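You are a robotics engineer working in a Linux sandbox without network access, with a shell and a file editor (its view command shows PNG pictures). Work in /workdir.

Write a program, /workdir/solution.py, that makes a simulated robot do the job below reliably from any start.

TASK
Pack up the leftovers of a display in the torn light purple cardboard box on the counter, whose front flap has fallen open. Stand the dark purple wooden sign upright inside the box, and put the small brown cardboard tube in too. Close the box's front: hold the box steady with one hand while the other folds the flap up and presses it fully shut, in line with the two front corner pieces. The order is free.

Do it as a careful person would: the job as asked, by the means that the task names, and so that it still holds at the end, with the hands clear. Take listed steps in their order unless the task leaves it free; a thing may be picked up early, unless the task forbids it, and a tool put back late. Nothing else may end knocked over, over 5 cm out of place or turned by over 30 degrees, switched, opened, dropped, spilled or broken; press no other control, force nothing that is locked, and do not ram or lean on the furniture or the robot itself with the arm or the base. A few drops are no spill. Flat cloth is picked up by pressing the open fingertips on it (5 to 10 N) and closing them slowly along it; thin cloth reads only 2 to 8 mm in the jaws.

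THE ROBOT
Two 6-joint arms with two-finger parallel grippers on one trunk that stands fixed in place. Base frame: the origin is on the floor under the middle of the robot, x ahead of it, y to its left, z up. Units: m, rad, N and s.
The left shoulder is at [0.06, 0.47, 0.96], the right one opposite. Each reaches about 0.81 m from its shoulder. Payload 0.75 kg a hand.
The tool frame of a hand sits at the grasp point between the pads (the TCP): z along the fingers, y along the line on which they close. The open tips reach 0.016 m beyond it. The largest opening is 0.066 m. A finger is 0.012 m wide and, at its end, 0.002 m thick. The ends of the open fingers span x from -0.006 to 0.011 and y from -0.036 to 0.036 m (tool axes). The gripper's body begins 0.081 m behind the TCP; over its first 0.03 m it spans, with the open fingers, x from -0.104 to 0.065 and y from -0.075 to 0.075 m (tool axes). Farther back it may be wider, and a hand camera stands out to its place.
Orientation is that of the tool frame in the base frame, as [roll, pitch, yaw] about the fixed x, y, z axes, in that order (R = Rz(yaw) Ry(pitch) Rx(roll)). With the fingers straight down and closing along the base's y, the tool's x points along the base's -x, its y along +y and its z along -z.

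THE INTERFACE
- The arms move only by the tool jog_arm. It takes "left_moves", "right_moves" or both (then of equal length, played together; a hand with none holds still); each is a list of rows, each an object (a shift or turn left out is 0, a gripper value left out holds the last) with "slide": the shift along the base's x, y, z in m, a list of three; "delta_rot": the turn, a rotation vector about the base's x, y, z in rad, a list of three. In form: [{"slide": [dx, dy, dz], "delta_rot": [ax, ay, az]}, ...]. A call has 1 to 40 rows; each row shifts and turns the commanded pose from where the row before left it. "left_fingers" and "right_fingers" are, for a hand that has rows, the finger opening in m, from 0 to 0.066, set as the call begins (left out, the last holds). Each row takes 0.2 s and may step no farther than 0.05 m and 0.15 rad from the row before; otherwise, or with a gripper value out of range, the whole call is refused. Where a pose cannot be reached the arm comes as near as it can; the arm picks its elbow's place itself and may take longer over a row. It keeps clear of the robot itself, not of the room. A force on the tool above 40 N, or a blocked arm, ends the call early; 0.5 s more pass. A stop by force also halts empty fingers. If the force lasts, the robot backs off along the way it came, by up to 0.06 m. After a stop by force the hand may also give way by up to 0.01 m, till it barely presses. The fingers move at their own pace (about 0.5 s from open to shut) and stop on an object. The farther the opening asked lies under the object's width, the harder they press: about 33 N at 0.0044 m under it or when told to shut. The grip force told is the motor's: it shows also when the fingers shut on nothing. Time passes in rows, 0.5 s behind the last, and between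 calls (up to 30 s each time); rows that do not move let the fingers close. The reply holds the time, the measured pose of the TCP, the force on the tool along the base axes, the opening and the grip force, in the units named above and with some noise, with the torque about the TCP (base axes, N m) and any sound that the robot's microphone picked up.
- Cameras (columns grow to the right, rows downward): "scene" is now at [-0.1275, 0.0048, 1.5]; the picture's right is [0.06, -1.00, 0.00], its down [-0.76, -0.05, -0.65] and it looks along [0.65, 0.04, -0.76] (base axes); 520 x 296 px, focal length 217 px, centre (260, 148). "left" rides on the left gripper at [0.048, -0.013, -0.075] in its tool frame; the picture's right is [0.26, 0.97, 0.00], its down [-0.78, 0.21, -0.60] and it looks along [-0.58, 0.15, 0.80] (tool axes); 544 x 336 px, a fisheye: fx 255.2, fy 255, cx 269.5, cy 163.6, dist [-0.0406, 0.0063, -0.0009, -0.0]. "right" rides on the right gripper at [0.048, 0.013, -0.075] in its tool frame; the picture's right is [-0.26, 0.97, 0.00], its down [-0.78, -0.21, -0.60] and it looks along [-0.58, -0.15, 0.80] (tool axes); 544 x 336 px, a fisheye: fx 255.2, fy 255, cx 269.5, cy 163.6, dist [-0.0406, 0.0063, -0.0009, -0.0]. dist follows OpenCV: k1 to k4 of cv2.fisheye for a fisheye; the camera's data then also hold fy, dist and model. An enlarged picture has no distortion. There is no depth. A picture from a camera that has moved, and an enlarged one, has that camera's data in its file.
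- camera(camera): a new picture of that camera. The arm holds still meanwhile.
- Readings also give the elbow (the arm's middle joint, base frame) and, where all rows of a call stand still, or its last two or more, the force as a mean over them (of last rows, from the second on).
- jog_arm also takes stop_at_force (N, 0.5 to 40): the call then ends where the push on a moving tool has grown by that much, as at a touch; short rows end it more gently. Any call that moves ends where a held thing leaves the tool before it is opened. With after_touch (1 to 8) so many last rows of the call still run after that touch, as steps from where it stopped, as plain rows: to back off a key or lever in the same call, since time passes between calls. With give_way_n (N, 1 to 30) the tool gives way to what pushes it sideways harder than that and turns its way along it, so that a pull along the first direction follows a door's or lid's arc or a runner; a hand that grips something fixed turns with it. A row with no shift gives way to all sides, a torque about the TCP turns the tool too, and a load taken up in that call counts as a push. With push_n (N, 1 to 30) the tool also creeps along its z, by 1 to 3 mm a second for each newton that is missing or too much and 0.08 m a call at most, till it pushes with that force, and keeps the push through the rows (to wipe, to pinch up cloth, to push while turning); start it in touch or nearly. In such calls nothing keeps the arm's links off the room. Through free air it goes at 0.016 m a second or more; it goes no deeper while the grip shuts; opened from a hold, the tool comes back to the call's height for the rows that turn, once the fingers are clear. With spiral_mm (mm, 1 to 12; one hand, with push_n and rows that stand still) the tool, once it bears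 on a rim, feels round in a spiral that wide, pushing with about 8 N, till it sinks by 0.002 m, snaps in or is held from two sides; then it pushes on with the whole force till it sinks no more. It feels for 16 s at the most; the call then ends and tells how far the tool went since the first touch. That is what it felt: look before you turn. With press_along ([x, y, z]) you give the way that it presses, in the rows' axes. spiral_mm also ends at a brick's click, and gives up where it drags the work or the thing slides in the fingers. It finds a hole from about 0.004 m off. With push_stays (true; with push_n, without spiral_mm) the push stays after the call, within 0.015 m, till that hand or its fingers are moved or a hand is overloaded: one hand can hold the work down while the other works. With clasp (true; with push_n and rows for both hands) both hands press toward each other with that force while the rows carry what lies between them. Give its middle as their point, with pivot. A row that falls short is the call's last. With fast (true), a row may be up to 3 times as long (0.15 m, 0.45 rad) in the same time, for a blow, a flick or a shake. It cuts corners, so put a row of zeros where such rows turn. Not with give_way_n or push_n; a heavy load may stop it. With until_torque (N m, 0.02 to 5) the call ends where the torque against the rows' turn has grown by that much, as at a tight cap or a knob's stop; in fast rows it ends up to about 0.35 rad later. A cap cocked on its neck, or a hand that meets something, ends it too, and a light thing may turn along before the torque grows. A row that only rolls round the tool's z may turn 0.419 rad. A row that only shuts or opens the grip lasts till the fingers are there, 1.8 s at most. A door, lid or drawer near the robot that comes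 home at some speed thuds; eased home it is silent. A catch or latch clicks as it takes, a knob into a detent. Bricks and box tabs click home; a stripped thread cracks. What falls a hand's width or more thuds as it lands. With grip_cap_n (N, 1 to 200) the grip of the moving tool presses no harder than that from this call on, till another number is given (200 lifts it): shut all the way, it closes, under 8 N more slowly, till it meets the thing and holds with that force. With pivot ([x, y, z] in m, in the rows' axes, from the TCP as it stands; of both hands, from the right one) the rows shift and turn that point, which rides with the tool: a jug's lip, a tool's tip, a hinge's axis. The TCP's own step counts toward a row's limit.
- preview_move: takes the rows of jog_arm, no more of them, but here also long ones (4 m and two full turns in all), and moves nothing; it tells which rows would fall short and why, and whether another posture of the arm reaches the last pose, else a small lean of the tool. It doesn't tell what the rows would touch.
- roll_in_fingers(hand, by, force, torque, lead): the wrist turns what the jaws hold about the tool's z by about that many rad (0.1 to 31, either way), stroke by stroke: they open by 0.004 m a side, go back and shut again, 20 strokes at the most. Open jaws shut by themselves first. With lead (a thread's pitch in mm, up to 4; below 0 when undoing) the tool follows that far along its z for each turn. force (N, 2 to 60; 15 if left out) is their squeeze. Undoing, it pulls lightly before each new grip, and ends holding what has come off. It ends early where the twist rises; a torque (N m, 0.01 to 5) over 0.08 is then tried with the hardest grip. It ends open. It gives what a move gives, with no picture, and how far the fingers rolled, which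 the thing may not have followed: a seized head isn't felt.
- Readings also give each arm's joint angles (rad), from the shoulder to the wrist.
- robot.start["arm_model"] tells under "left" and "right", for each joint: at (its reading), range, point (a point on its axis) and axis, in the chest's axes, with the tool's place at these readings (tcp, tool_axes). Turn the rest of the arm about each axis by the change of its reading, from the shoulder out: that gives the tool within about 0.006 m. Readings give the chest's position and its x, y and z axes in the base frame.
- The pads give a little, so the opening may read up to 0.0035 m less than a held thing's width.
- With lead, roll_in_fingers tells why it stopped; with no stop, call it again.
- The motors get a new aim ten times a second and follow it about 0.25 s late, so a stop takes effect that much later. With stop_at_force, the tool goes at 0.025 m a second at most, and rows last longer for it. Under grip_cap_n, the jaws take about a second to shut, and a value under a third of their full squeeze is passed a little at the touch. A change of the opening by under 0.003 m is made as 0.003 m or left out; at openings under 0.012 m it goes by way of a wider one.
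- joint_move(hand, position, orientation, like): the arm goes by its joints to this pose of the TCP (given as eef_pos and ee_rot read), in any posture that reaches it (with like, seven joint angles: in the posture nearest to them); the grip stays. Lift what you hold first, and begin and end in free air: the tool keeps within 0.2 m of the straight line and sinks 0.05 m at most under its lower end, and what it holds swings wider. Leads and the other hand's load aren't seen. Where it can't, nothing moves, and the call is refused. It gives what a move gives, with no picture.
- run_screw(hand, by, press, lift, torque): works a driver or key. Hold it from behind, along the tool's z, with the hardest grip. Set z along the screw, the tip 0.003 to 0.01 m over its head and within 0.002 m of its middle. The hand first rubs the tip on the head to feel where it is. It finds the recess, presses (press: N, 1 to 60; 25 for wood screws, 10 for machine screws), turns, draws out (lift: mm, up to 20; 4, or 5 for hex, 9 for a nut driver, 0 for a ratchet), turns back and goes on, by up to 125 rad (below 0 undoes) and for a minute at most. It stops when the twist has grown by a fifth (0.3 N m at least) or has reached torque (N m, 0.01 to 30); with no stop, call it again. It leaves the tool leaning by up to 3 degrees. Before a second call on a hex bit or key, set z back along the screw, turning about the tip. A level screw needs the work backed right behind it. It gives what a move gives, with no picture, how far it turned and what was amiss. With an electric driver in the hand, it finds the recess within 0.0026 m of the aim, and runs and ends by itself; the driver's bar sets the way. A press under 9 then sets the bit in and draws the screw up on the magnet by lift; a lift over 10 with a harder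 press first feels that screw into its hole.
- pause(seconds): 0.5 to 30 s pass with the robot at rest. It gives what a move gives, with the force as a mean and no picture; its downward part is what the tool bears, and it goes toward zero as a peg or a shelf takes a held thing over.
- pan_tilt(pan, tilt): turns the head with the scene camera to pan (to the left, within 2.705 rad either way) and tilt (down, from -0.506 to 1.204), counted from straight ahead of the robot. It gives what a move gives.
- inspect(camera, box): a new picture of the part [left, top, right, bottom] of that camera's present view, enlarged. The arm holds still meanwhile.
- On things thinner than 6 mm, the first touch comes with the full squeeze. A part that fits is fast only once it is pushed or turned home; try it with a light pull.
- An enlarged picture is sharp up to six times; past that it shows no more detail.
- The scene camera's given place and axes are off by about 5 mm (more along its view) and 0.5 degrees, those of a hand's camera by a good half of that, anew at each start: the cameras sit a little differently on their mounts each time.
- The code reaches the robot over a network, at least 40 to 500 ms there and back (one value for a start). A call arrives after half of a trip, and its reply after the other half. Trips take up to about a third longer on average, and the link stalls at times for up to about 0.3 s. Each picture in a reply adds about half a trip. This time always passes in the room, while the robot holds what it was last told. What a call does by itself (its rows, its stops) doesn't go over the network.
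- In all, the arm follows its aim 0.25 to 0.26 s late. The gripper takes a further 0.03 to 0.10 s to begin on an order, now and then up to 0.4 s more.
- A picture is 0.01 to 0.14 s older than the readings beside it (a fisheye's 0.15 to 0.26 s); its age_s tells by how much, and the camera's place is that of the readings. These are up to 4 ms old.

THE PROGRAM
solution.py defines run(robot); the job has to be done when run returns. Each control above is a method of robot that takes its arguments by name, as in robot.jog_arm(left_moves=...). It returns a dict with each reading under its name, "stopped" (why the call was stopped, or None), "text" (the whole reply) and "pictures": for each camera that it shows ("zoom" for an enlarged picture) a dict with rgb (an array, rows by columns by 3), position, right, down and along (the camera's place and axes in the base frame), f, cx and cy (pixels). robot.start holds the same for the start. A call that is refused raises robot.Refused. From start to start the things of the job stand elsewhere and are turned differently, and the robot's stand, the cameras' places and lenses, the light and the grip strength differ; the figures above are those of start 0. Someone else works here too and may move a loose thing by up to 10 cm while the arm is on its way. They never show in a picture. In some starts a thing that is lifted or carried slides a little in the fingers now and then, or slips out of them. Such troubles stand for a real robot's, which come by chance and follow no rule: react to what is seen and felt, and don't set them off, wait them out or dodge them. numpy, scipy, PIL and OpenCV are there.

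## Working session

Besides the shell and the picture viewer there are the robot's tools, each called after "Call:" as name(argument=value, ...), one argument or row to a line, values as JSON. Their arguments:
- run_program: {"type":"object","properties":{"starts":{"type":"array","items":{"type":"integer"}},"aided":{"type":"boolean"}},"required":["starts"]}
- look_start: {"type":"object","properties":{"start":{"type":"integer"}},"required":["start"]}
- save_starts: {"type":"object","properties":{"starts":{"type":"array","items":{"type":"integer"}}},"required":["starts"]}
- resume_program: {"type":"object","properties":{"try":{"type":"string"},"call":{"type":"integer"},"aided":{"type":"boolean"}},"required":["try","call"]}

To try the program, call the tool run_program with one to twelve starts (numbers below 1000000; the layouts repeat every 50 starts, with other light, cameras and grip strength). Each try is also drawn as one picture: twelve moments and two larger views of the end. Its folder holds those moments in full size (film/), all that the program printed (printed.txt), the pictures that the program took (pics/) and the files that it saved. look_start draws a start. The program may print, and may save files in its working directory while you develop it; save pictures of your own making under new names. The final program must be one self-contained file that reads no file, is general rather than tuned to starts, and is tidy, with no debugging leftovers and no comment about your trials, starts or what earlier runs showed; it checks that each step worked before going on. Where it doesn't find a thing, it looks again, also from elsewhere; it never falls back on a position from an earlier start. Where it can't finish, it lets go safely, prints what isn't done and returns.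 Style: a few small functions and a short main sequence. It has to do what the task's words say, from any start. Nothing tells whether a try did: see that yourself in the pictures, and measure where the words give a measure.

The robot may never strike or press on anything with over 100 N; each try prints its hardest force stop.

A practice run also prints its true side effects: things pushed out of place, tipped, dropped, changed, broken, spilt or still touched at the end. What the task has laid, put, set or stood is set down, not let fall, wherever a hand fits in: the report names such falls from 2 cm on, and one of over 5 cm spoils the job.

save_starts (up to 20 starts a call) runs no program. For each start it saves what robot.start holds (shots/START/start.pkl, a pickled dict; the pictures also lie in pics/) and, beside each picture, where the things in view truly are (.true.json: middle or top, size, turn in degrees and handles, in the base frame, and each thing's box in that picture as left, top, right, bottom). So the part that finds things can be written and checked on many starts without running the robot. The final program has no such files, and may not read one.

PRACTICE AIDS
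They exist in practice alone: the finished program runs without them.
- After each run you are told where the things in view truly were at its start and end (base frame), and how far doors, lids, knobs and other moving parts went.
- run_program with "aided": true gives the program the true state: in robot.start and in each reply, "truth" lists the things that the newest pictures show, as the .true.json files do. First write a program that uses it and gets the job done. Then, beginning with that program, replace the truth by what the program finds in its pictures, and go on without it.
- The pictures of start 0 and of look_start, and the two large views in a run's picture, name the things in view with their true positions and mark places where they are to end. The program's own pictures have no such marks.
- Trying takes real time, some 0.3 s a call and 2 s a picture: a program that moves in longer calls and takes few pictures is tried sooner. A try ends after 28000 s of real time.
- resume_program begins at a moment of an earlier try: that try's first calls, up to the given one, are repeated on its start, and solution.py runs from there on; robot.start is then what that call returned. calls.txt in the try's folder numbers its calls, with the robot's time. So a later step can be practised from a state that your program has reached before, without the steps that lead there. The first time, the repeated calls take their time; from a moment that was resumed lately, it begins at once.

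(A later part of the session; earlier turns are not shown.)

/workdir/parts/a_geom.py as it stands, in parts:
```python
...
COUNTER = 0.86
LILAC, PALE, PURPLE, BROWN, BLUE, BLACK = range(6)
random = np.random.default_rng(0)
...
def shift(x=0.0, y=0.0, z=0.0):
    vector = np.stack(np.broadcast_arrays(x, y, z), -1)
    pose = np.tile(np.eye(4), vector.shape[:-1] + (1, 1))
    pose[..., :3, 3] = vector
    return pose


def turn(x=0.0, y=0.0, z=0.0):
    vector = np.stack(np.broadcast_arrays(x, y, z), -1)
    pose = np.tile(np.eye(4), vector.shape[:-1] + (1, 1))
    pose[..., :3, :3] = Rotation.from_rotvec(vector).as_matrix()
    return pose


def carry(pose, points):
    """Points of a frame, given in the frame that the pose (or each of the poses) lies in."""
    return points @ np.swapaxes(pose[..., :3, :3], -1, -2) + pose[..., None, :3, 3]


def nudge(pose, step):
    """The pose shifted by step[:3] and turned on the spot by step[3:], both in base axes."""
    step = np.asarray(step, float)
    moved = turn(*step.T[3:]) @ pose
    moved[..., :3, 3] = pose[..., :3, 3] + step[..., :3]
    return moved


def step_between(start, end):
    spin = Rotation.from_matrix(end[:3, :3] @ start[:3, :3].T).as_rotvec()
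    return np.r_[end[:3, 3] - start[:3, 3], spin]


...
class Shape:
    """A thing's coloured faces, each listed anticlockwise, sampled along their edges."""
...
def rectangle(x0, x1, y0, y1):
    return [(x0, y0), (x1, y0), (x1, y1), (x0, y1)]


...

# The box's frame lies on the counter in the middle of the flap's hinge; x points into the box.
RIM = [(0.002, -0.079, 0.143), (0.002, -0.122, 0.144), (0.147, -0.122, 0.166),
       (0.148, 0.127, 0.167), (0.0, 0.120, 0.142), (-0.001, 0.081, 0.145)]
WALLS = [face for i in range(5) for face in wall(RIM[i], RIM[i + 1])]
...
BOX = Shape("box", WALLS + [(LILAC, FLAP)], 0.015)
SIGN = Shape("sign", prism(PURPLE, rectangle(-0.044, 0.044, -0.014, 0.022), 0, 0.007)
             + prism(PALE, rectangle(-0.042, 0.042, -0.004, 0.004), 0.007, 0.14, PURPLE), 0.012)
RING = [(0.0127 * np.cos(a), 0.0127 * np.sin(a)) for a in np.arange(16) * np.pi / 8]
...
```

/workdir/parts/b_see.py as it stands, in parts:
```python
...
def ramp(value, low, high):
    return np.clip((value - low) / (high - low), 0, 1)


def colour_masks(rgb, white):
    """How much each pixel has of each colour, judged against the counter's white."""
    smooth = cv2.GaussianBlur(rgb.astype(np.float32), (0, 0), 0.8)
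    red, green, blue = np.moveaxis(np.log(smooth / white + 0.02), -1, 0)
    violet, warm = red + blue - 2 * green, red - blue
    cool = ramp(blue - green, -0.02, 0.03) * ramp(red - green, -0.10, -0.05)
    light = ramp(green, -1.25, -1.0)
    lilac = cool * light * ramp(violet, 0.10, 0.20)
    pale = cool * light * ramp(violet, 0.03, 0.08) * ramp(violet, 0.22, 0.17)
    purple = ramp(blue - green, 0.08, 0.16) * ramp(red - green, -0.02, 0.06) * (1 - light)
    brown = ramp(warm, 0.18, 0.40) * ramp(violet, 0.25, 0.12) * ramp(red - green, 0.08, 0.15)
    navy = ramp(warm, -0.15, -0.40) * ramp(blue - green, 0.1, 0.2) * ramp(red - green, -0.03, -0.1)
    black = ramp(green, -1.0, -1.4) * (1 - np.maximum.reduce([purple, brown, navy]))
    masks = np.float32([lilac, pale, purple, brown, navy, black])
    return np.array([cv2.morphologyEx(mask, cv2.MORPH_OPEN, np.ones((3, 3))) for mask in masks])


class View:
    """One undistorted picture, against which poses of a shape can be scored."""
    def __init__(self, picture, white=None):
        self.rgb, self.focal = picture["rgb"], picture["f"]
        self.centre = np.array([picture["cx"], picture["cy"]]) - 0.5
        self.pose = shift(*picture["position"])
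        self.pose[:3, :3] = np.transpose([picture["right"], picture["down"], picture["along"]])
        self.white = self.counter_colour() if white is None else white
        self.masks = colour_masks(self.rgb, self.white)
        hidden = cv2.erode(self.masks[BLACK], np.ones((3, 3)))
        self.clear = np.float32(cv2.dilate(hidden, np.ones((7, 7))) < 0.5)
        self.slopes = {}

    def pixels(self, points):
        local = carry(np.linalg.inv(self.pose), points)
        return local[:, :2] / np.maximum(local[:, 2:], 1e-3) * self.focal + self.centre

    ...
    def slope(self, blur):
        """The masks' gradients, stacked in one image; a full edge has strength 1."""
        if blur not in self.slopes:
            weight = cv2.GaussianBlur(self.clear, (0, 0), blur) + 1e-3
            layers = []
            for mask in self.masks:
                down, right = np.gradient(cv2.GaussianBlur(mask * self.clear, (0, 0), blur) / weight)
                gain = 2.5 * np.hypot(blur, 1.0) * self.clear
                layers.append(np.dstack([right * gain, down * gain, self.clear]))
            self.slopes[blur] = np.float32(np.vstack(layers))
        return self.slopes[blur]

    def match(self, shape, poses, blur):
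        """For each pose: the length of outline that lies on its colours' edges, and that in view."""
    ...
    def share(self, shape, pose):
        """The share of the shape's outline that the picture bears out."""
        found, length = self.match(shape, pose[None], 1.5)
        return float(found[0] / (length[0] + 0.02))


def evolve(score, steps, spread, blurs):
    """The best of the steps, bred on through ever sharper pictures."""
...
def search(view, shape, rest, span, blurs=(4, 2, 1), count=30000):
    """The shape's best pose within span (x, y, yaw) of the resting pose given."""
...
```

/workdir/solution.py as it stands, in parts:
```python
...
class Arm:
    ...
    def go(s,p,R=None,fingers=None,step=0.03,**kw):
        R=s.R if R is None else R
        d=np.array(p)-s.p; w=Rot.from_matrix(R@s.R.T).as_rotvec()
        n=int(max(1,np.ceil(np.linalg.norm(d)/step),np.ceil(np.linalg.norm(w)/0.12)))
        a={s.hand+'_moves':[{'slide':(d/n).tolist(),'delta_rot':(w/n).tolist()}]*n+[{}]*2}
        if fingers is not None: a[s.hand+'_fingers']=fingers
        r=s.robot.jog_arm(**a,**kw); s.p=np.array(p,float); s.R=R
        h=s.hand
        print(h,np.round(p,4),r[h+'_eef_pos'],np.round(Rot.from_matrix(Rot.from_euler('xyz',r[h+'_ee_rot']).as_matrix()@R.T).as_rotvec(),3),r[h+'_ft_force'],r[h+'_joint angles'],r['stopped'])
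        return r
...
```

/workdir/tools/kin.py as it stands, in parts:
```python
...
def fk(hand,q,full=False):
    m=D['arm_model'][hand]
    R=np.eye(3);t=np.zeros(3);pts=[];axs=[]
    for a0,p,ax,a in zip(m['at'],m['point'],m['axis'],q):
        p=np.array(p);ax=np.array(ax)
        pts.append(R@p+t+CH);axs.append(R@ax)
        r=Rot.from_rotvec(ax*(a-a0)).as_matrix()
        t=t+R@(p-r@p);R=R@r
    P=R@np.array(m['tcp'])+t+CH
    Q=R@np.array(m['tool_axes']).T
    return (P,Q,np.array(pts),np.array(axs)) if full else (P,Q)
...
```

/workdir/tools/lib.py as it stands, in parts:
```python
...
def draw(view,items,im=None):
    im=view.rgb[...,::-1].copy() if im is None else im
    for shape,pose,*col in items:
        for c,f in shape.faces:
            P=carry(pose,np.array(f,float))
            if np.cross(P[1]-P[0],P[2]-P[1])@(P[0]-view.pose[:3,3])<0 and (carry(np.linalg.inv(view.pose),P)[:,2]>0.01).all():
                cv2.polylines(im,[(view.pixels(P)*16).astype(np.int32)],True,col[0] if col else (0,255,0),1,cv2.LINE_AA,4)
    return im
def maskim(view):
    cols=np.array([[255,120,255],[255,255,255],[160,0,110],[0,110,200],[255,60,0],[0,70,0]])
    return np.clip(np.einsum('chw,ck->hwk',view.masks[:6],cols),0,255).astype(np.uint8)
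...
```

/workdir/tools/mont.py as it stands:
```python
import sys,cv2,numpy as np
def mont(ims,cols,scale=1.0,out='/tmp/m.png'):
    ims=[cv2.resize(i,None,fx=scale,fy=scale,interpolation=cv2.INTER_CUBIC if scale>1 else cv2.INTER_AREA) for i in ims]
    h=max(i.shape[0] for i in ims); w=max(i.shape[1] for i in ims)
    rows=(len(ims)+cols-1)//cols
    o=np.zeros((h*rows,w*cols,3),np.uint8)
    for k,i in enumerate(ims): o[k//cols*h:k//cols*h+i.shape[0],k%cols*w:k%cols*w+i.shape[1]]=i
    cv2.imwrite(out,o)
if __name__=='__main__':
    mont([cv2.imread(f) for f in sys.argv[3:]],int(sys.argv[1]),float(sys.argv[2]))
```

Call:
run_program(
  starts=[5],
)

```text
start 5: the program ran to its end; ended at 18 s after 11 calls; force stops 0; side effects: none; picture: runs/008_start5/film.png
truly, at the start (base frame, m): desk sign middle [0.381, 0.274, 0.93], turned -38.0 degrees; torn display box top [0.431, 0.0, 0.864], turned -90.0 degrees; spent label core middle [0.395, -0.241, 0.887], turned 79.0 degrees; torn display box middle [0.429, 0.0, 0.945], turned -90.0 degrees; torn box flap middle [0.325, -0.008, 0.869], turned to 0.3 degrees (shut 88.0, open 0.0); price checker switch middle [0.506, 0.488, 0.899], turned to 12.0 degrees (shut -12.0, open 12.0); void key middle [0.506, 0.41, 0.898], slid to -0.0 (shut 0.0, open 0.003); clear key middle [0.506, 0.35, 0.898], slid to -0.0 (shut 0.0, open 0.003); cash box lid middle [0.587, -0.33, 0.95], turned to -0.0 degrees (shut 0.0, open 105.0); mint swirl lid middle [0.55, 0.615, 0.883], turned -90.0 degrees; mint lip balm tester middle [0.55, 0.615, 0.866], turned -90.0 degrees; cash box middle [0.59, -0.33, 0.897], turned -90.0 degrees; lemon swirl lid middle [0.55, 0.69, 0.883], turned -90.0 degrees; lemon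 lip balm tester middle [0.55, 0.69, 0.866], turned -90.0 degrees
truly, at the end (base frame, m): desk sign middle [0.381, 0.274, 0.93], turned -38.0 degrees; torn display box top [0.431, 0.0, 0.864], turned -90.0 degrees; spent label core middle [0.395, -0.241, 0.887], turned 79.0 degrees; torn display box middle [0.429, 0.0, 0.945], turned -90.0 degrees; torn box flap middle [0.325, -0.008, 0.869], turned to 0.3 degrees (shut 88.0, open 0.0); label printer lid middle [0.698, 0.15, 0.95], turned to -0.0 degrees (shut 0.0, open 110.0); label roll middle [0.66, 0.02, 0.887], turned -90.0 degrees; label printer middle [0.66, 0.15, 0.895], turned -90.0 degrees; stock card middle [0.62, -0.13, 0.86], turned -90.0 degrees; price checker switch middle [0.506, 0.488, 0.899], turned to 12.0 degrees (shut -12.0, open 12.0); void key middle [0.506, 0.41, 0.898], slid to -0.0 (shut 0.0, open 0.003); clear key middle [0.506, 0.35, 0.898], slid to -0.0 (shut 0.0, open 0.003); parcel scale middle [0.8, -0.17, 0.869], turned -90.0 degrees; label printer cord middle [0.884, 0.095, 0.87]; water glass middle [0.9, -0.05, 0.906], turned -90.0 degrees; mint swirl lid middle [0.55, 0.615, 0.883], turned -90.0 degrees
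truly, parts that move: torn box flap turns from 88 (shut) to 0 (open) degrees: 0.3 at the start, 0.3 to 0.3 on the way, 0.3 at the end; price checker switch turns from -12 (shut) to 12 (open) degrees: 12 at the start, 12 to 12 on the way, 12 at the end; void key slides from 0 (shut) to 3 (open) mm: -0 at the start, -0 to -0 on the way, -0 at the end; clear key slides from 0 (shut) to 3 (open) mm: -0 at the start, -0 to -0 on the way, -0 at the end; cash box lid turns from 0 (shut) to 105 (open) degrees: -0 at the start, -0 to -0 on the way, -0 at the end; top supply chest drawer slides from 0 (shut) to 615 (open) mm: 0 at the start, 0 to 0 on the way, 0 at the end; cash box key turns from 0 (shut) to 90 (open) degrees: 0 at the start, 0 to 0 on the way, 0 at the end; label printer lid turns from 0 (shut) to 110 (open) degrees: -0 at the start, -0 to -0 on the way, -0 at the end
right [ 0.36 -0.3   1.15] [0.3584, -0.3019, 1.1513] [ 0.    -0.004 -0.005] [-0.7, -1.6, 4.0] [0.302, -0.353, 0.0, 1.744, 0.384, 1.285, -0.716] None
right [ 0.4  -0.15  1.15] [0.4002, -0.1509, 1.15] [-0.003 -0.001 -0.013] [-1.3, 0.2, 4.8] [0.447, -0.113, 0.0, 2.073, 1.932, 0.852, -1.499] None
right [ 0.4  -0.15  1.15] [0.3978, -0.1495, 1.1466] [-0.003  0.011  0.011] [-7.2, -2.2, -1.0] [0.443, -0.103, 0.0, 2.075, 1.922, 0.876, -3.06] None
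['time: 17.6', 'right hand out of reach, approached as far as the arm can: row 10 (row 10: the arm is stretched; short by 0.004 m and 0.0 rad)', "right joints allow a turn about the tool's z of: [5.061, -1.047]"] ['stopped', 'text', 'time', 'left_eef_pos', 'left_ee_rot', 'left_ft_force', 'left_torque', 'left_grip_width', 'left_grip_force', 'left_joint angles', 'left_elbow', 'right_eef_pos', 'right_ee_rot', 'right_ft_force', 'right_torque', 'right_grip_width', 'right_grip_force', 'right_joint angles', 'right_elbow', 'right hand out of reach, approached as far as the arm can', "right joints allow a turn about the tool's z of", 'chest position', 'chest axes', 'head pan, tilt', 'pictures'] None
{'stopped': None, 'text': 'right hand would fall short: row 1 (row 1: the arm is stretched; short by 0.282 m and 0.0 rad; no clear posture reaches the last pose from here)', 'right hand would fall short': 'row 1 (row 1: the arm is stretched; short by 0.282 m and 0.0 rad; no clear posture reaches the last pose from here)', 'pictures': {}}
```

```bash
cd /workdir && cat > /tmp/t3.py <<'E'
exec(open('/workdir/tools/lib.py').read())
out=pickle.load(open('/workdir/runs/008_start5/data.pkl','rb'))
def tool(r,h):
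    T=shift(*r[h+'_eef_pos']);T[:3,:3]=Rotation.from_euler('xyz',r[h+'_ee_rot']).as_matrix();return T
def grid(im,a0,z0,res,step):
    for k in np.arange(-.3,.3,step):
        c=int(round((k-a0)/res));r=int(round((k-z0)/res));col=(0,0,255) if abs(k)<1e-6 else (0,200,0)
        cv2.line(im,(c,0),(c,9999),col,1);cv2.line(im,(0,r),(9999,r),col,1)
        cv2.putText(im,f'{k*1000:.0f}',(c+1,10),0,.33,(0,255,255));cv2.putText(im,f'{k*1000:.0f}',(0,r-1),0,.33,(0,255,255))
    return im
ims=[]
for k,(r,p,p2) in enumerate(out):
    v=View(p,np.ones(3)*200);T=tool(r,'right')
    Z,A=np.mgrid[-.27:.05:.0006,-.16:.13:.0006]
    P=np.stack([A*(k==0),A*(k==1),Z],-1).reshape(-1,3)
    uv=v.pixels(carry(T,P)).reshape(*Z.shape,2).astype(np.float32)
    im=cv2.remap((255*(v.rgb[...,::-1]/255)**.6).astype(np.uint8),uv[...,0],uv[...,1],cv2.INTER_CUBIC)
    ims.append(grid(im,-.16,-.27,.0006,.02))
for h,sy in (('right',1),('right',-1)):
    acc=0
    Z,A=np.mgrid[-.07:.026:.00018,-.025:.04:.00018]
    for s in range(40):
        d=pickle.load(open(f'/workdir/shots/{s}/start.pkl','rb'));p=d['pictures'][h]
        X=carry(tool(d,h),np.stack([A,0*A+sy*.033,Z],-1).reshape(-1,3))-p['position']
        x,y,z=X@p['right'],X@p['down'],X@p['along'];rr=np.hypot(x,y);th=np.arctan2(rr,z);th=th*(1+sum(k*th**(2*i+2) for i,k in enumerate(p['dist'])))
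        acc=acc+cv2.remap(p['rgb'][...,::-1].astype(np.float32),(p['cx']+p['f']*th*x/rr).reshape(Z.shape).astype(np.float32),(p['cy']+p['fy']*th*y/rr).reshape(Z.shape).astype(np.float32),cv2.INTER_LINEAR)/40
    ims.append(grid((255*(acc/255)**.6).astype(np.uint8),-.025,-.07,.00018,.01))
cv2.imwrite('/tmp/m.png',np.hstack([i[:533] for i in ims]))
E
python3 /tmp/t3.py
```

```text
(no output)
```

View /tmp/m.png

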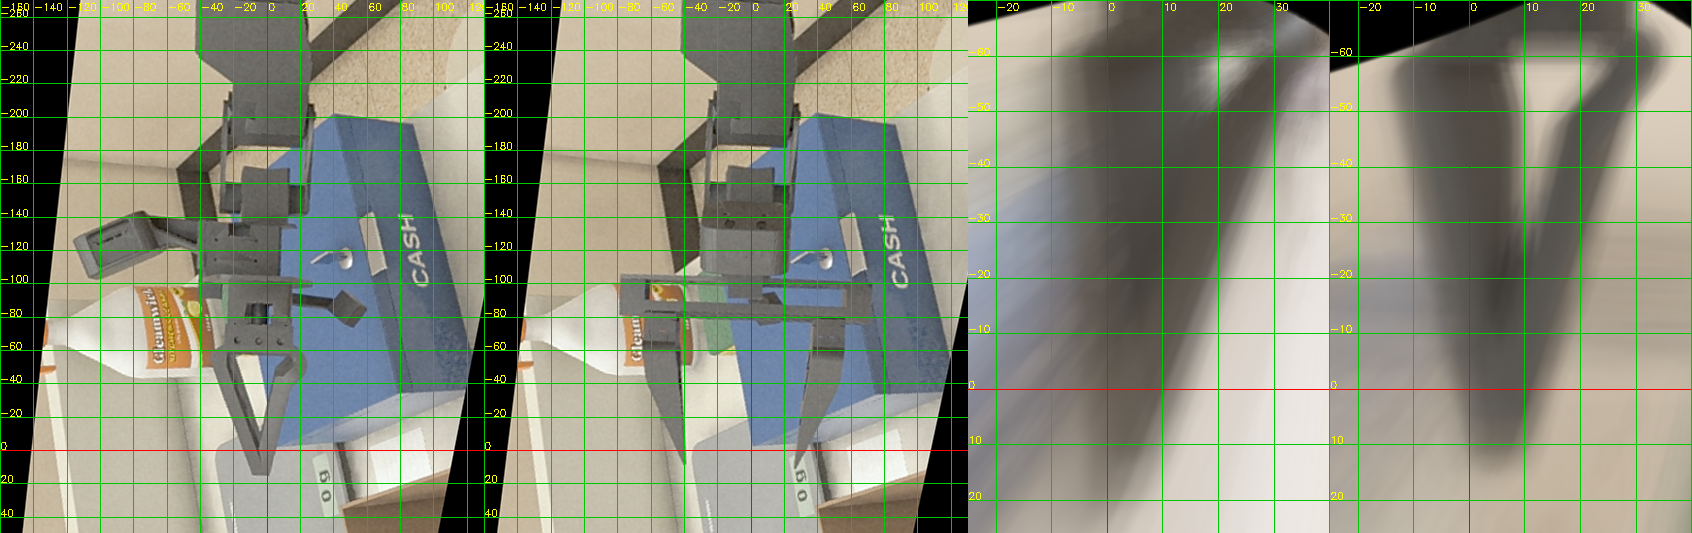

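```bash
cd /workdir && python3 - <<'E'
s=open('parts/a_geom.py').read()
s=s.replace("rectangle(-0.042, 0.042, -0.004, 0.004)","rectangle(-0.0435, 0.0435, -0.004, 0.004)")
s=s.replace('''

# The box's frame''','''

def fingertip(side):
    """The outer part of an open finger, in the tool's frame."""
    root = [(x, y, -0.025) for x, y in rectangle(-0.013, 0.020, *sorted([side * 0.035, side * 0.047]))]
    tip = [(x, y, 0.013) for x, y in rectangle(0.0, 0.009, *sorted([side * 0.033, side * 0.034]))]
    return [(BLACK, [root[i - 1], root[i], tip[i], tip[i - 1]]) for i in range(4)] + [(BLACK, tip)]


# The box's frame''')
s=s.rstrip()+'\nFINGERS = Shape("fingers", fingertip(1) + fingertip(-1), 0.003)\n\n'
open('parts/a_geom.py','w').write(s)
s=open('parts/b_see.py').read()
a=s.index('            weight = cv2.GaussianBlur(self.clear');b=s.index('            self.slopes[blur] = np')
s=s[:a]+'''            layers = []
            for colour, mask in enumerate(self.masks):
                clear = np.ones_like(mask) if colour == BLACK else self.clear
                seen, weight = (cv2.GaussianBlur(image, (0, 0), blur) for image in (mask * clear, clear))
                down, right = np.gradient(2.5 * np.hypot(blur, 1.0) * seen / (weight + 1e-3))
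                layers.append(np.dstack([right * clear, down * clear, clear]))
'''+s[b:]
open('parts/b_see.py','w').write(s)
E
cat > /tmp/t4.py <<'E'
exec(open('/workdir/tools/lib.py').read())
from scipy.optimize import minimize
V=[]
def mount(h):
    s=1 if h=='right' else -1
    d=pickle.load(open('/workdir/shots/0/start.pkl','rb'))
    T=shift(*d[h+'_eef_pos']);T[:3,:3]=Rotation.from_euler('xyz',d[h+'_ee_rot']).as_matrix()
    return np.linalg.inv(T)@View(d['pictures'][h],np.ones(3)).pose
for r in ('007_start7','007_start25'):
    d=pickle.load(open(f'/workdir/runs/{r}/data.pkl','rb'))
    for k in (1,6):
        v=View(d['views'][k]['zoom']);v.pose=mount(d['views'][k]['hand']);V.append(v)
def fing(p):
    F=[]
    for side in (1,-1):
        root = [(x, y, -0.025) for x, y in rectangle(p[0],p[1], *sorted([side * p[2], side * p[3]]))]
        tip = [(x, y, 0.013) for x, y in rectangle(p[4], 0.009, *sorted([side * 0.033, side * p[5]]))]
        F+=[(BLACK, [root[i - 1], root[i], tip[i], tip[i - 1]]) for i in range(4)] + [(BLACK, tip)]
    return Shape('f',F,.003)
p=np.array([-.013,.02,.035,.047,0,.034])
for it in range(4):
    S=fing(p)
    O=[evolve(lambda st,b:v.match(S,shift(*st.T),b)[0],random.normal(size=(500,3))*.003,.0002,(6,3,1)) for v in V]
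    print(p,np.array(O).ravel(),[round(v.share(S,shift(*o)),2) for v,o in zip(V,O)])
    O=np.array(O)
    x=minimize(lambda x:-sum(v.match(fing(x[:6]/1000),shift(*(o+x[6:]/1000*[1,0,1]))[None],(3,2,1.5,1.5)[it])[0][0] for v,o in zip(V,O)),np.r_[p*1000,0,0,0],method='Powell',bounds=[(a*1000-3,a*1000+3) for a in p]+[(-2,2)]*3).x;p=x[:6]/1000
mont([draw(v,[(S,shift(*o))])[130:430,90:480] for v,o in zip(V,O)]+[maskim(v)[130:430,90:480] for v in V],4)
E
python3 /tmp/t4.py
```

```text
[-0.013  0.02   0.035  0.047  0.     0.034] [-0.0006 -0.0016 -0.0075  0.0003 -0.0029 -0.0051 -0.0029  0.0027  0.0011 -0.0007 -0.0024 -0.018 ] [0.37, 0.31, 0.31, 0.27]
[-0.0115  0.0181  0.0352  0.05   -0.0009  0.0366] [-0.0011 -0.0017 -0.0065 -0.0002 -0.0028 -0.0044 -0.0034  0.0026  0.0027 -0.0012 -0.0021 -0.0166] [0.51, 0.43, 0.46, 0.35]
[-0.012   0.0168  0.0357  0.0529 -0.0003  0.036 ] [-0.0014 -0.0018 -0.0055 -0.0004 -0.0027 -0.0026 -0.0037  0.0025  0.004  -0.0012 -0.002  -0.0138] [0.54, 0.46, 0.47, 0.34]
[-0.012   0.0168  0.0357  0.053  -0.0003  0.036 ] [-0.0013 -0.0018 -0.0055 -0.0004 -0.0027 -0.0026 -0.0037  0.0025  0.0041 -0.0012 -0.002  -0.0138] [0.54, 0.46, 0.47, 0.34]
```

View /tmp/m.png

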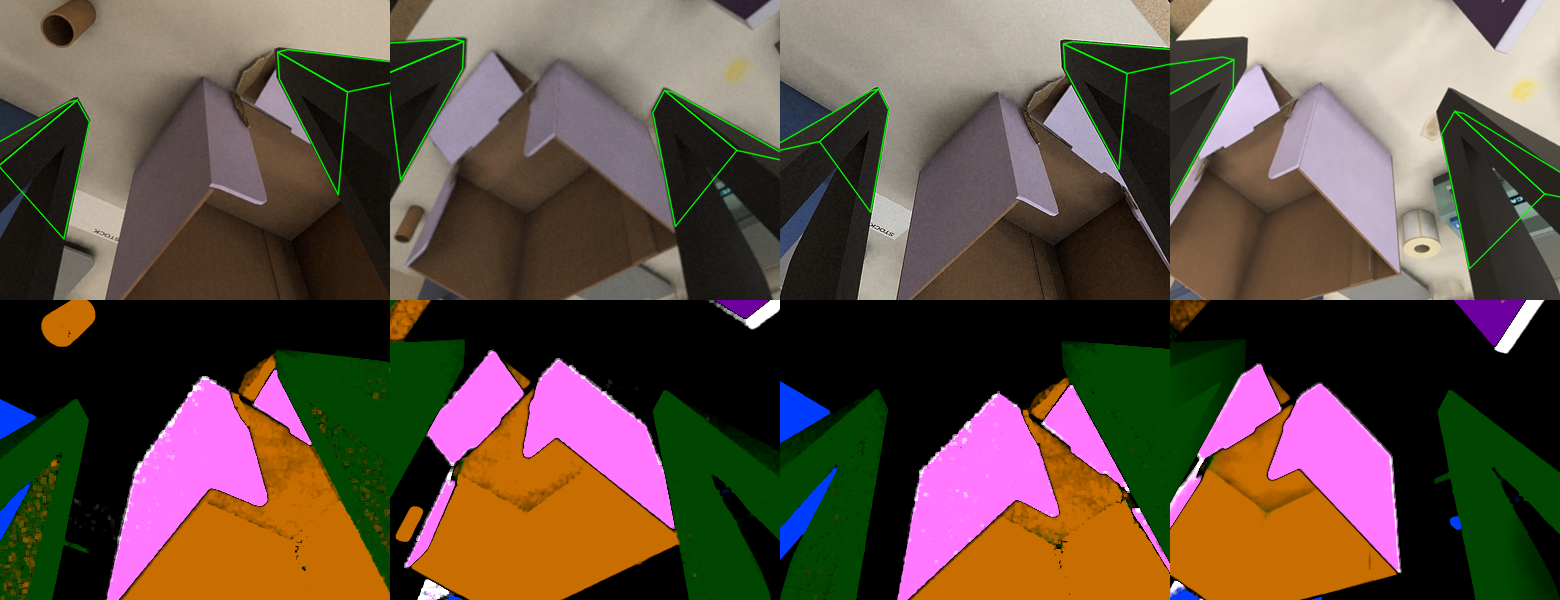

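```bash
cd /workdir && python3 - <<'E'
s=open('parts/a_geom.py').read()
s=s.replace("rectangle(-0.013, 0.020, *sorted([side * 0.035, side * 0.047]))","rectangle(-0.012, 0.017, *sorted([side * 0.0357, side * 0.053]))").replace("side * 0.033, side * 0.034]","side * 0.033, side * 0.036]")
open('parts/a_geom.py','w').write(s)
s=open('parts/b_see.py').read()
s=s.replace("black = ramp(green, -1.0, -1.4) * (1 - np.maximum.reduce([purple, brown, navy]))","black = ramp(green, -0.55, -0.95) * (1 - np.maximum.reduce([lilac, purple, brown, navy]))")
s=s.replace("np.ones((7, 7))) < 0.5)","np.ones((7, 7))) < 0.9)").replace("smooth / white + 0.02","smooth / white + 0.04").replace("light = ramp(green, -1.25, -1.0)","light = ramp(green, -1.15, -0.9)").replace("ramp(warm, 0.18, 0.40)","ramp(warm, 0.16, 0.34)").replace("ramp(red - green, 0.08, 0.15)","ramp(red - green, 0.07, 0.13)")
open('parts/b_see.py','w').write(s)
E
cat > parts/c_arm.py <<'E'

# ---------------------------------------------------------------- the arms

DOWN = np.diag([-1.0, 1.0, -1.0, 1.0])
OPEN = 0.066


class Setback(Exception):
    """A step did not go as planned; the scene has to be looked at again."""


def hand_balls(opening):
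    """Balls (x, y, z, radius) that fill the hand, in the tool's frame."""
    finger = [(0.003, 0.002, 0.011, 0.005), (0.003, 0.003, 0.002, 0.007)]
    finger += [(0.003 + side * x, y, z, radius) for side in (-1, 1) for x, y, z, radius in (
        (0.006, 0.005, -0.008, 0.006), (0.010, 0.008, -0.02, 0.007), (0.013, 0.011, -0.034, 0.009),
        (0.017, 0.014, -0.05, 0.011), (0.008, 0.014, -0.068, 0.014))]
    balls = [(x, side * (y + opening / 2), z, r) for side in (-1, 1) for x, y, z, r in finger]
    balls += [(x, y, -0.092, 0.017) for x in (-0.012, 0.012) for y in np.linspace(-0.062, 0.062, 8)]
    balls += [(0.052, y, -0.084, 0.014) for y in (-0.013, 0.013)]
    balls += [(x, 0, -0.122, 0.028) for x in (-0.088, -0.06, -0.03)]
    return np.array(balls + [(0, 0, z, 0.038) for z in (-0.125, -0.16, -0.2)])


def between(start, end, count):
    return nudge(start, np.linspace(0, 1, count + 1)[1:, None] * step_between(start, end))


class Arm:
    """One arm. Its poses are true ones: the readings, put right by what its camera has seen."""

    def __init__(self, robot, side):
        self.robot, self.side, self.reading = robot, side, robot.start
        self.sign = 1 if side == "left" else -1
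        joints = robot.start["arm_model"][side]["point"]
        self.shoulder = np.add(robot.start["chest position"], joints[1])
        self.home = shift(0.27, self.sign * 0.36, 1.13) @ turn(z=-self.sign * 0.95) @ DOWN
        self.offset, self.twist, self.mount, self.white = np.zeros(3), np.eye(4), np.eye(4), None

    @property
    def read_pose(self):
        spin = Rotation.from_euler("xyz", self.reading[self.side + "_ee_rot"]).as_rotvec()
        return shift(*self.reading[self.side + "_eef_pos"]) @ turn(*spin)

    @property
    def pose(self):
        return shift(*self.offset) @ self.read_pose @ self.twist

    @property
    def opening(self):
        return self.reading[self.side + "_grip_width"]

    def slack(self, tools):
        """How far the tool poses lie inside the arm's reach and joint ranges, roughly in metres."""
        tools = shift(*-self.offset) @ tools @ self.twist.T
        x, y, z = np.moveaxis(tools[..., :3, 3] - 0.2 * tools[..., :3, 2] - self.shoulder, -1, 0)
        span = np.sqrt(x * x + y * y + z * z)
        dip = np.arccos(np.minimum((span * span - 0.0035) / (0.6 * span), 1)) - np.arcsin(z / span)
        wrist = np.swapaxes(turn(z=np.arctan2(y, x)) @ turn(y=dip), -1, -2) @ tools
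        bend = np.arccos(np.clip(wrist[..., 0, 2], -1, 1))
        rolls = np.abs([np.arctan2(wrist[..., 0, 1], -wrist[..., 0, 0]), np.arctan2(wrist[..., 1, 2], -wrist[..., 2, 2])])
        return np.min([0.6 - span, span - 0.22, (2.15 - bend) / 5, (bend - 0.25) / 5, (2.85 - rolls.max(0)) / 10], 0)

    def jog(self, steps, fingers=None, **options):
        rows = [{"slide": list(map(float, s[:3])), "delta_rot": list(map(float, s[3:]))} for s in steps]
        if fingers is not None:
            options[self.side + "_fingers"] = fingers
        self.reading = self.robot.jog_arm(**{self.side + "_moves": rows}, **options)
        DEBUG.jog(self, len(rows))
        return not self.reading["stopped"] and "out of reach" not in self.reading["text"]

    def move(self, *goals, pace=0.02, **options):
        """Go through the goals in straight lines, by pace metres a row; false if cut short."""
        steps = []
        for start, goal in zip((self.pose,) + goals, goals):
            step = step_between(start, goal)
            count = int(max(np.linalg.norm(step[:3]), np.linalg.norm(step[3:]) / 5) / pace) + 1
            steps += [step / count] * count
        return all(self.jog(steps[i:i + 40], **options) for i in range(0, len(steps), 40))

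    def go(self, *goals, within=0.004, **options):
        """Move, then make up for what the soft joints fell short by."""
        if not self.move(*goals, **options):
            raise Setback(f"the {self.side} arm was stopped: {self.reading['stopped'] or 'out of reach'}")
        for _ in range(4):
            miss = step_between(self.pose, goals[-1])
            DEBUG.log('   miss', miss * 1000)
            if np.linalg.norm(miss[:3]) < within or not self.jog([miss / 2] * 2):
                break

    def set_fingers(self, opening, **options):
        self.jog([np.zeros(6)] * 6, opening, **options)
        return self.opening

    def look(self):
        """The hand camera's view, placed in the tool's frame."""
        view = View(self.robot.inspect(camera=self.side, box=[110, 10, 430, 330])["pictures"]["zoom"], self.white)
        self.reading = self.robot.pause(seconds=0.5)
        view.pose = np.linalg.inv(self.read_pose) @ view.pose
        if self.white is None:
            steps = evolve(lambda s, blur: view.match(FINGERS, shift(*s.T), blur)[0] - 500 * np.sum(s * s, 1),
                           random.normal(0, 0.003, (500, 3)), 0.0002, (6, 3, 1))
            self.white, self.mount = view.white, shift(*-steps)
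            DEBUG.show('fingers', view, [(FINGERS, shift(*steps))], steps)
        view.pose = self.mount @ view.pose
        return view

    def sight(self, shape, pose, doubt=(0.008, 0.03)):
        """Put the hand's pose right by a thing whose pose is known; tell how far off it was."""
        view, before, doubt = self.look(), self.pose, np.repeat(doubt, 3)

        def score(steps, blur):
            found, length = view.match(shape, np.linalg.inv(nudge(before, steps)) @ pose, blur)
            return found - 0.15 * length - 0.004 * np.sum((steps / doubt) ** 2, 1)

        step = evolve(score, random.normal(0, 1.3, (4000, 6)) * doubt, np.repeat([2e-4, 2e-3], 3), (8, 4, 4, 2, 2, 1))
        after = nudge(before, step)
        DEBUG.show('sight_' + self.side, view, [(shape, np.linalg.inv(after) @ pose)], step * [1e3, 1e3, 1e3, 57, 57, 57])
        if view.share(shape, np.linalg.inv(after) @ pose) < 0.25 or np.abs(step / doubt).max() > 3.5:
            raise Setback(f"the {shape.name} is not where it was")
        self.offset = self.offset + step[:3]
        self.twist[:3, :3] = self.read_pose[:3, :3].T @ after[:3, :3]
        return np.linalg.norm(step[:3])

E
cat > parts/y_debug.py <<'E'

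import pickle, time
np.set_printoptions(precision=1, suppress=True, linewidth=200)
class DEBUG:
    n = 0
    on = True
    @staticmethod
    def log(*a):
        if DEBUG.on:
            with open('log.txt', 'a') as f: print(*a, file=f)
    @staticmethod
    def jog(arm, rows):
        r = arm.reading
        extra = [l for l in r['text'].split('\n') if not l.startswith(('left_', 'chest', 'head', 'right_', 'time')) and 'joints allow' not in l]
        DEBUG.log(f"{r['time']:6.1f}", arm.side[0], rows, 'at', arm.pose[:3, 3] * 1000 - [0, 0, 860], 'F', r[arm.side + '_ft_force'], 'w', arm.opening, r[arm.side + '_grip_force'], *extra)
    @staticmethod
    def show(name, view, items, *note):
        if not DEBUG.on: return
        DEBUG.n += 1
        im = view.rgb[..., ::-1].copy()
        for shape, pose in items:
            for c, f in shape.faces:
                P = carry(pose, np.array(f, float))
                if np.cross(P[1] - P[0], P[2] - P[1]) @ (P[0] - view.pose[:3, 3]) < 0 and (carry(np.linalg.inv(view.pose), P)[:, 2] > 0.01).all() and (shape.name != 'tube' or len(f) > 4):
                    cv2.polylines(im, [(view.pixels(P) * 16).astype(np.int32)], True, (0, 255, 0), 1, cv2.LINE_AA, 4)
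        cv2.putText(im, f'{DEBUG.n} {name}', (3, 14), 0, 0.5, (0, 0, 255))
        cv2.imwrite(f'dbg_{DEBUG.n:03d}_{name}.png', im)
        pickle.dump(dict(rgb=view.rgb, f=view.focal, centre=view.centre, pose=view.pose, white=view.white, items=[(s.name, p) for s, p in items]), open(f'dbg_{DEBUG.n:03d}_{name}.pkl', 'wb'))
        DEBUG.log('PIC', DEBUG.n, name, [(s.name, round(view.share(s, p), 2), round(float(view.match(s, p[None], 1.5)[1][0]), 2)) for s, p in items], *note)
E
cat > /tmp/z_exp.py <<'E'

def head(robot,X,half,white=None):
    cam=View(robot.camera(camera='scene')['pictures']['scene']) if not hasattr(head,'cam') else head.cam
    head.cam=cam
    u,v=cam.pixels(np.array([X]))[0]; r=cam.focal*half/np.linalg.norm(X-cam.pose[:3,3])
    return View(robot.inspect(camera='scene',box=[int(x) for x in (max(0,u-r*1.75),max(0,v-r),min(520,u+r*1.75),min(296,v+r))])['pictures']['zoom'],cam.white)
def flap(r):
    DEBUG.log('      TRUTH',[(t.get('now'),t.get('top'),t.get('yaw')) for t in r['truth'] if 'flap' in t['name'] or ('top' in t and 'torn' in t['name'])])
def run(robot):
    L,R=Arm(robot,'left'),Arm(robot,'right')
    robot.pan_tilt(pan=0,tilt=0.9)
    for a in (L,R): a.go(a.home,within=.01)
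    v=head(robot,np.array([0.4,-0.03,0.9]),0.29)
    box=search(v,BOX,shift(.38,-.05,COUNTER),(.18,.25,.6));DEBUG.show('over',v,[(BOX,box)],box[:3,3]*1000)
    for a in (L,R): a.sight(BOX,box,(.008,.06))
    hold=box@shift(0.065,0.1215,0.133)@turn(z=.047)@turn(y=-0.4)@DOWN
    L.go(shift(z=.06)@hold); L.sight(BOX,box)
    L.go(shift(z=.05)@hold,hold,within=.0015,fingers=.03,pace=.01); 
    L.set_fingers(0,grip_cap_n=20)
    def tip(x,z,pitch=.78): return box@shift(x,0.0,z)@turn(y=-pitch)@turn(z=np.pi/2)@DOWN@shift(0,-0.011,-0.014)
    R.go(tip(-.09,.15));R.go(tip(-.09,.03)); R.sight(BOX,box)
    R.go(tip(-.08,.01),fingers=.02,within=.0015)
    snap=lambda n:DEBUG.show(n,head(robot,carry(box,np.array([[0,0,.06]]))[0],.16),[])
    snap('ready')
    DEBUG.log('descend')
    for i in range(8): R.jog([np.array([0,0,-.002,0,0,0])])
    DEBUG.show('down',R.look(),[]);flap(R.reading)
    last=np.array([-.08,-.004])
    for k,(x,z) in enumerate(((-.065,-.004),(-.055,-.004),(-.048,-.002),(-.044,.012),(-.036,.026),(-.024,.036),(-.012,.042),(-.004,.043),(.002,.043),(.008,.043))):
        d=box[:3,:3]@[x-last[0],0,z-last[1]];last=[x,z]
        R.jog([np.r_[d,0,0,0]/4]*4);DEBUG.log('      tip',carry(np.linalg.inv(box)@R.pose,np.array([[0,.011,.014]]))*1000);flap(R.reading)
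        if k in (2,4,6,9):DEBUG.show('push',R.look(),[])
    snap('pressed')
    R.go(tip(-.05,.06));flap(R.reading)
    DEBUG.show('back',R.look(),[])
    R.go(tip(-.09,.2),R.home)
    L.set_fingers(.03);L.go(shift(z=.06)@hold,L.home)
    snap('end')
E
cat parts/[a-y]_*.py /tmp/z_exp.py > solution.py; python3 -c "
import solution as s,pickle,numpy as np
class R: start=pickle.load(open('shots/0/start.pkl','rb'))
a=s.Arm(R,'left');print(a.slack(np.array([a.home,a.pose]))*1000)"
```

```text
[69.4 49.9]
```

Call:
run_program(
  starts=[9],
  aided=true,
)

```text
start 9: the program ran to its end; ended at 92 s after 72 calls; force stops 1, the hardest at 47 N; side effects: coin was pushed out of place; picture: runs/009_start9/film.png
truly, at the start (base frame, m): desk sign middle [0.296, 0.234, 0.93], turned 83.0 degrees; torn display box top [0.419, -0.068, 0.864], turned -98.0 degrees; spent label core middle [0.293, -0.372, 0.887], turned 111.0 degrees; torn display box middle [0.417, -0.068, 0.945], turned -98.0 degrees; torn box flap middle [0.313, -0.061, 0.869], turned to 0.3 degrees (shut 88.0, open 0.0); price checker switch middle [0.506, 0.437, 0.899], turned to 12.0 degrees (shut -12.0, open 12.0); void key middle [0.506, 0.36, 0.898], slid to -0.0 (shut 0.0, open 0.003); clear key middle [0.506, 0.3, 0.898], slid to -0.0 (shut 0.0, open 0.003); mint swirl lid middle [0.55, 0.565, 0.883], turned -90.0 degrees; cash box key middle [0.522, -0.38, 0.946], turned to 0.0 degrees (shut 0.0, open 90.0); mint lip balm tester middle [0.55, 0.565, 0.866], turned -90.0 degrees; lemon swirl lid middle [0.55, 0.64, 0.883], turned -90.0 degrees; lemon lip balm tester middle [0.55, 0.64, 0.866], turned -90.0 degrees; cash box lid middle [0.587, -0.38, 0.95], turned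 to -0.0 degrees (shut 0.0, open 105.0)
truly, at the end (base frame, m): desk sign middle [0.296, 0.234, 0.93], turned 83.0 degrees; torn display box top [0.411, -0.07, 0.863], turned -98.0 degrees; spent label core middle [0.293, -0.372, 0.887], turned 111.0 degrees; torn display box middle [0.41, -0.071, 0.944], turned -98.0 degrees; torn box flap middle [0.325, -0.066, 0.892], turned to 58.6 degrees (shut 88.0, open 0.0); void key middle [0.506, 0.36, 0.898], slid to -0.0 (shut 0.0, open 0.003); cash box lid middle [0.587, -0.38, 0.95], turned to -0.0 degrees (shut 0.0, open 105.0); clear key middle [0.506, 0.3, 0.898], slid to -0.0 (shut 0.0, open 0.003); price checker switch middle [0.506, 0.437, 0.899], turned to 12.0 degrees (shut -12.0, open 12.0); cash box middle [0.59, -0.38, 0.897], turned -90.0 degrees; mint swirl lid middle [0.55, 0.565, 0.883], turned -90.0 degrees; mint lip balm tester middle [0.55, 0.565, 0.866], turned -90.0 degrees
truly, parts that move: torn box flap turns from 88 (shut) to 0 (open) degrees: 0.3 at the start, 0.2 to 69 on the way, 58.6 at the end; price checker switch turns from -12 (shut) to 12 (open) degrees: 12 at the start, 12 to 12 on the way, 12 at the end; void key slides from 0 (shut) to 3 (open) mm: -0 at the start, -0 to -0 on the way, -0 at the end; clear key slides from 0 (shut) to 3 (open) mm: -0 at the start, -0 to -0 on the way, -0 at the end; cash box key turns from 0 (shut) to 90 (open) degrees: 0 at the start, 0 to 0 on the way, 0 at the end; cash box lid turns from 0 (shut) to 105 (open) degrees: -0 at the start, -0 to -0 on the way, -0 at the end; label printer lid turns from 0 (shut) to 110 (open) degrees: -0 at the start, -0 to -0 on the way, -0 at the end; print key slides from 0 (shut) to 3 (open) mm: -0 at the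 start, -0 to -0 on the way, -0 at the end
```

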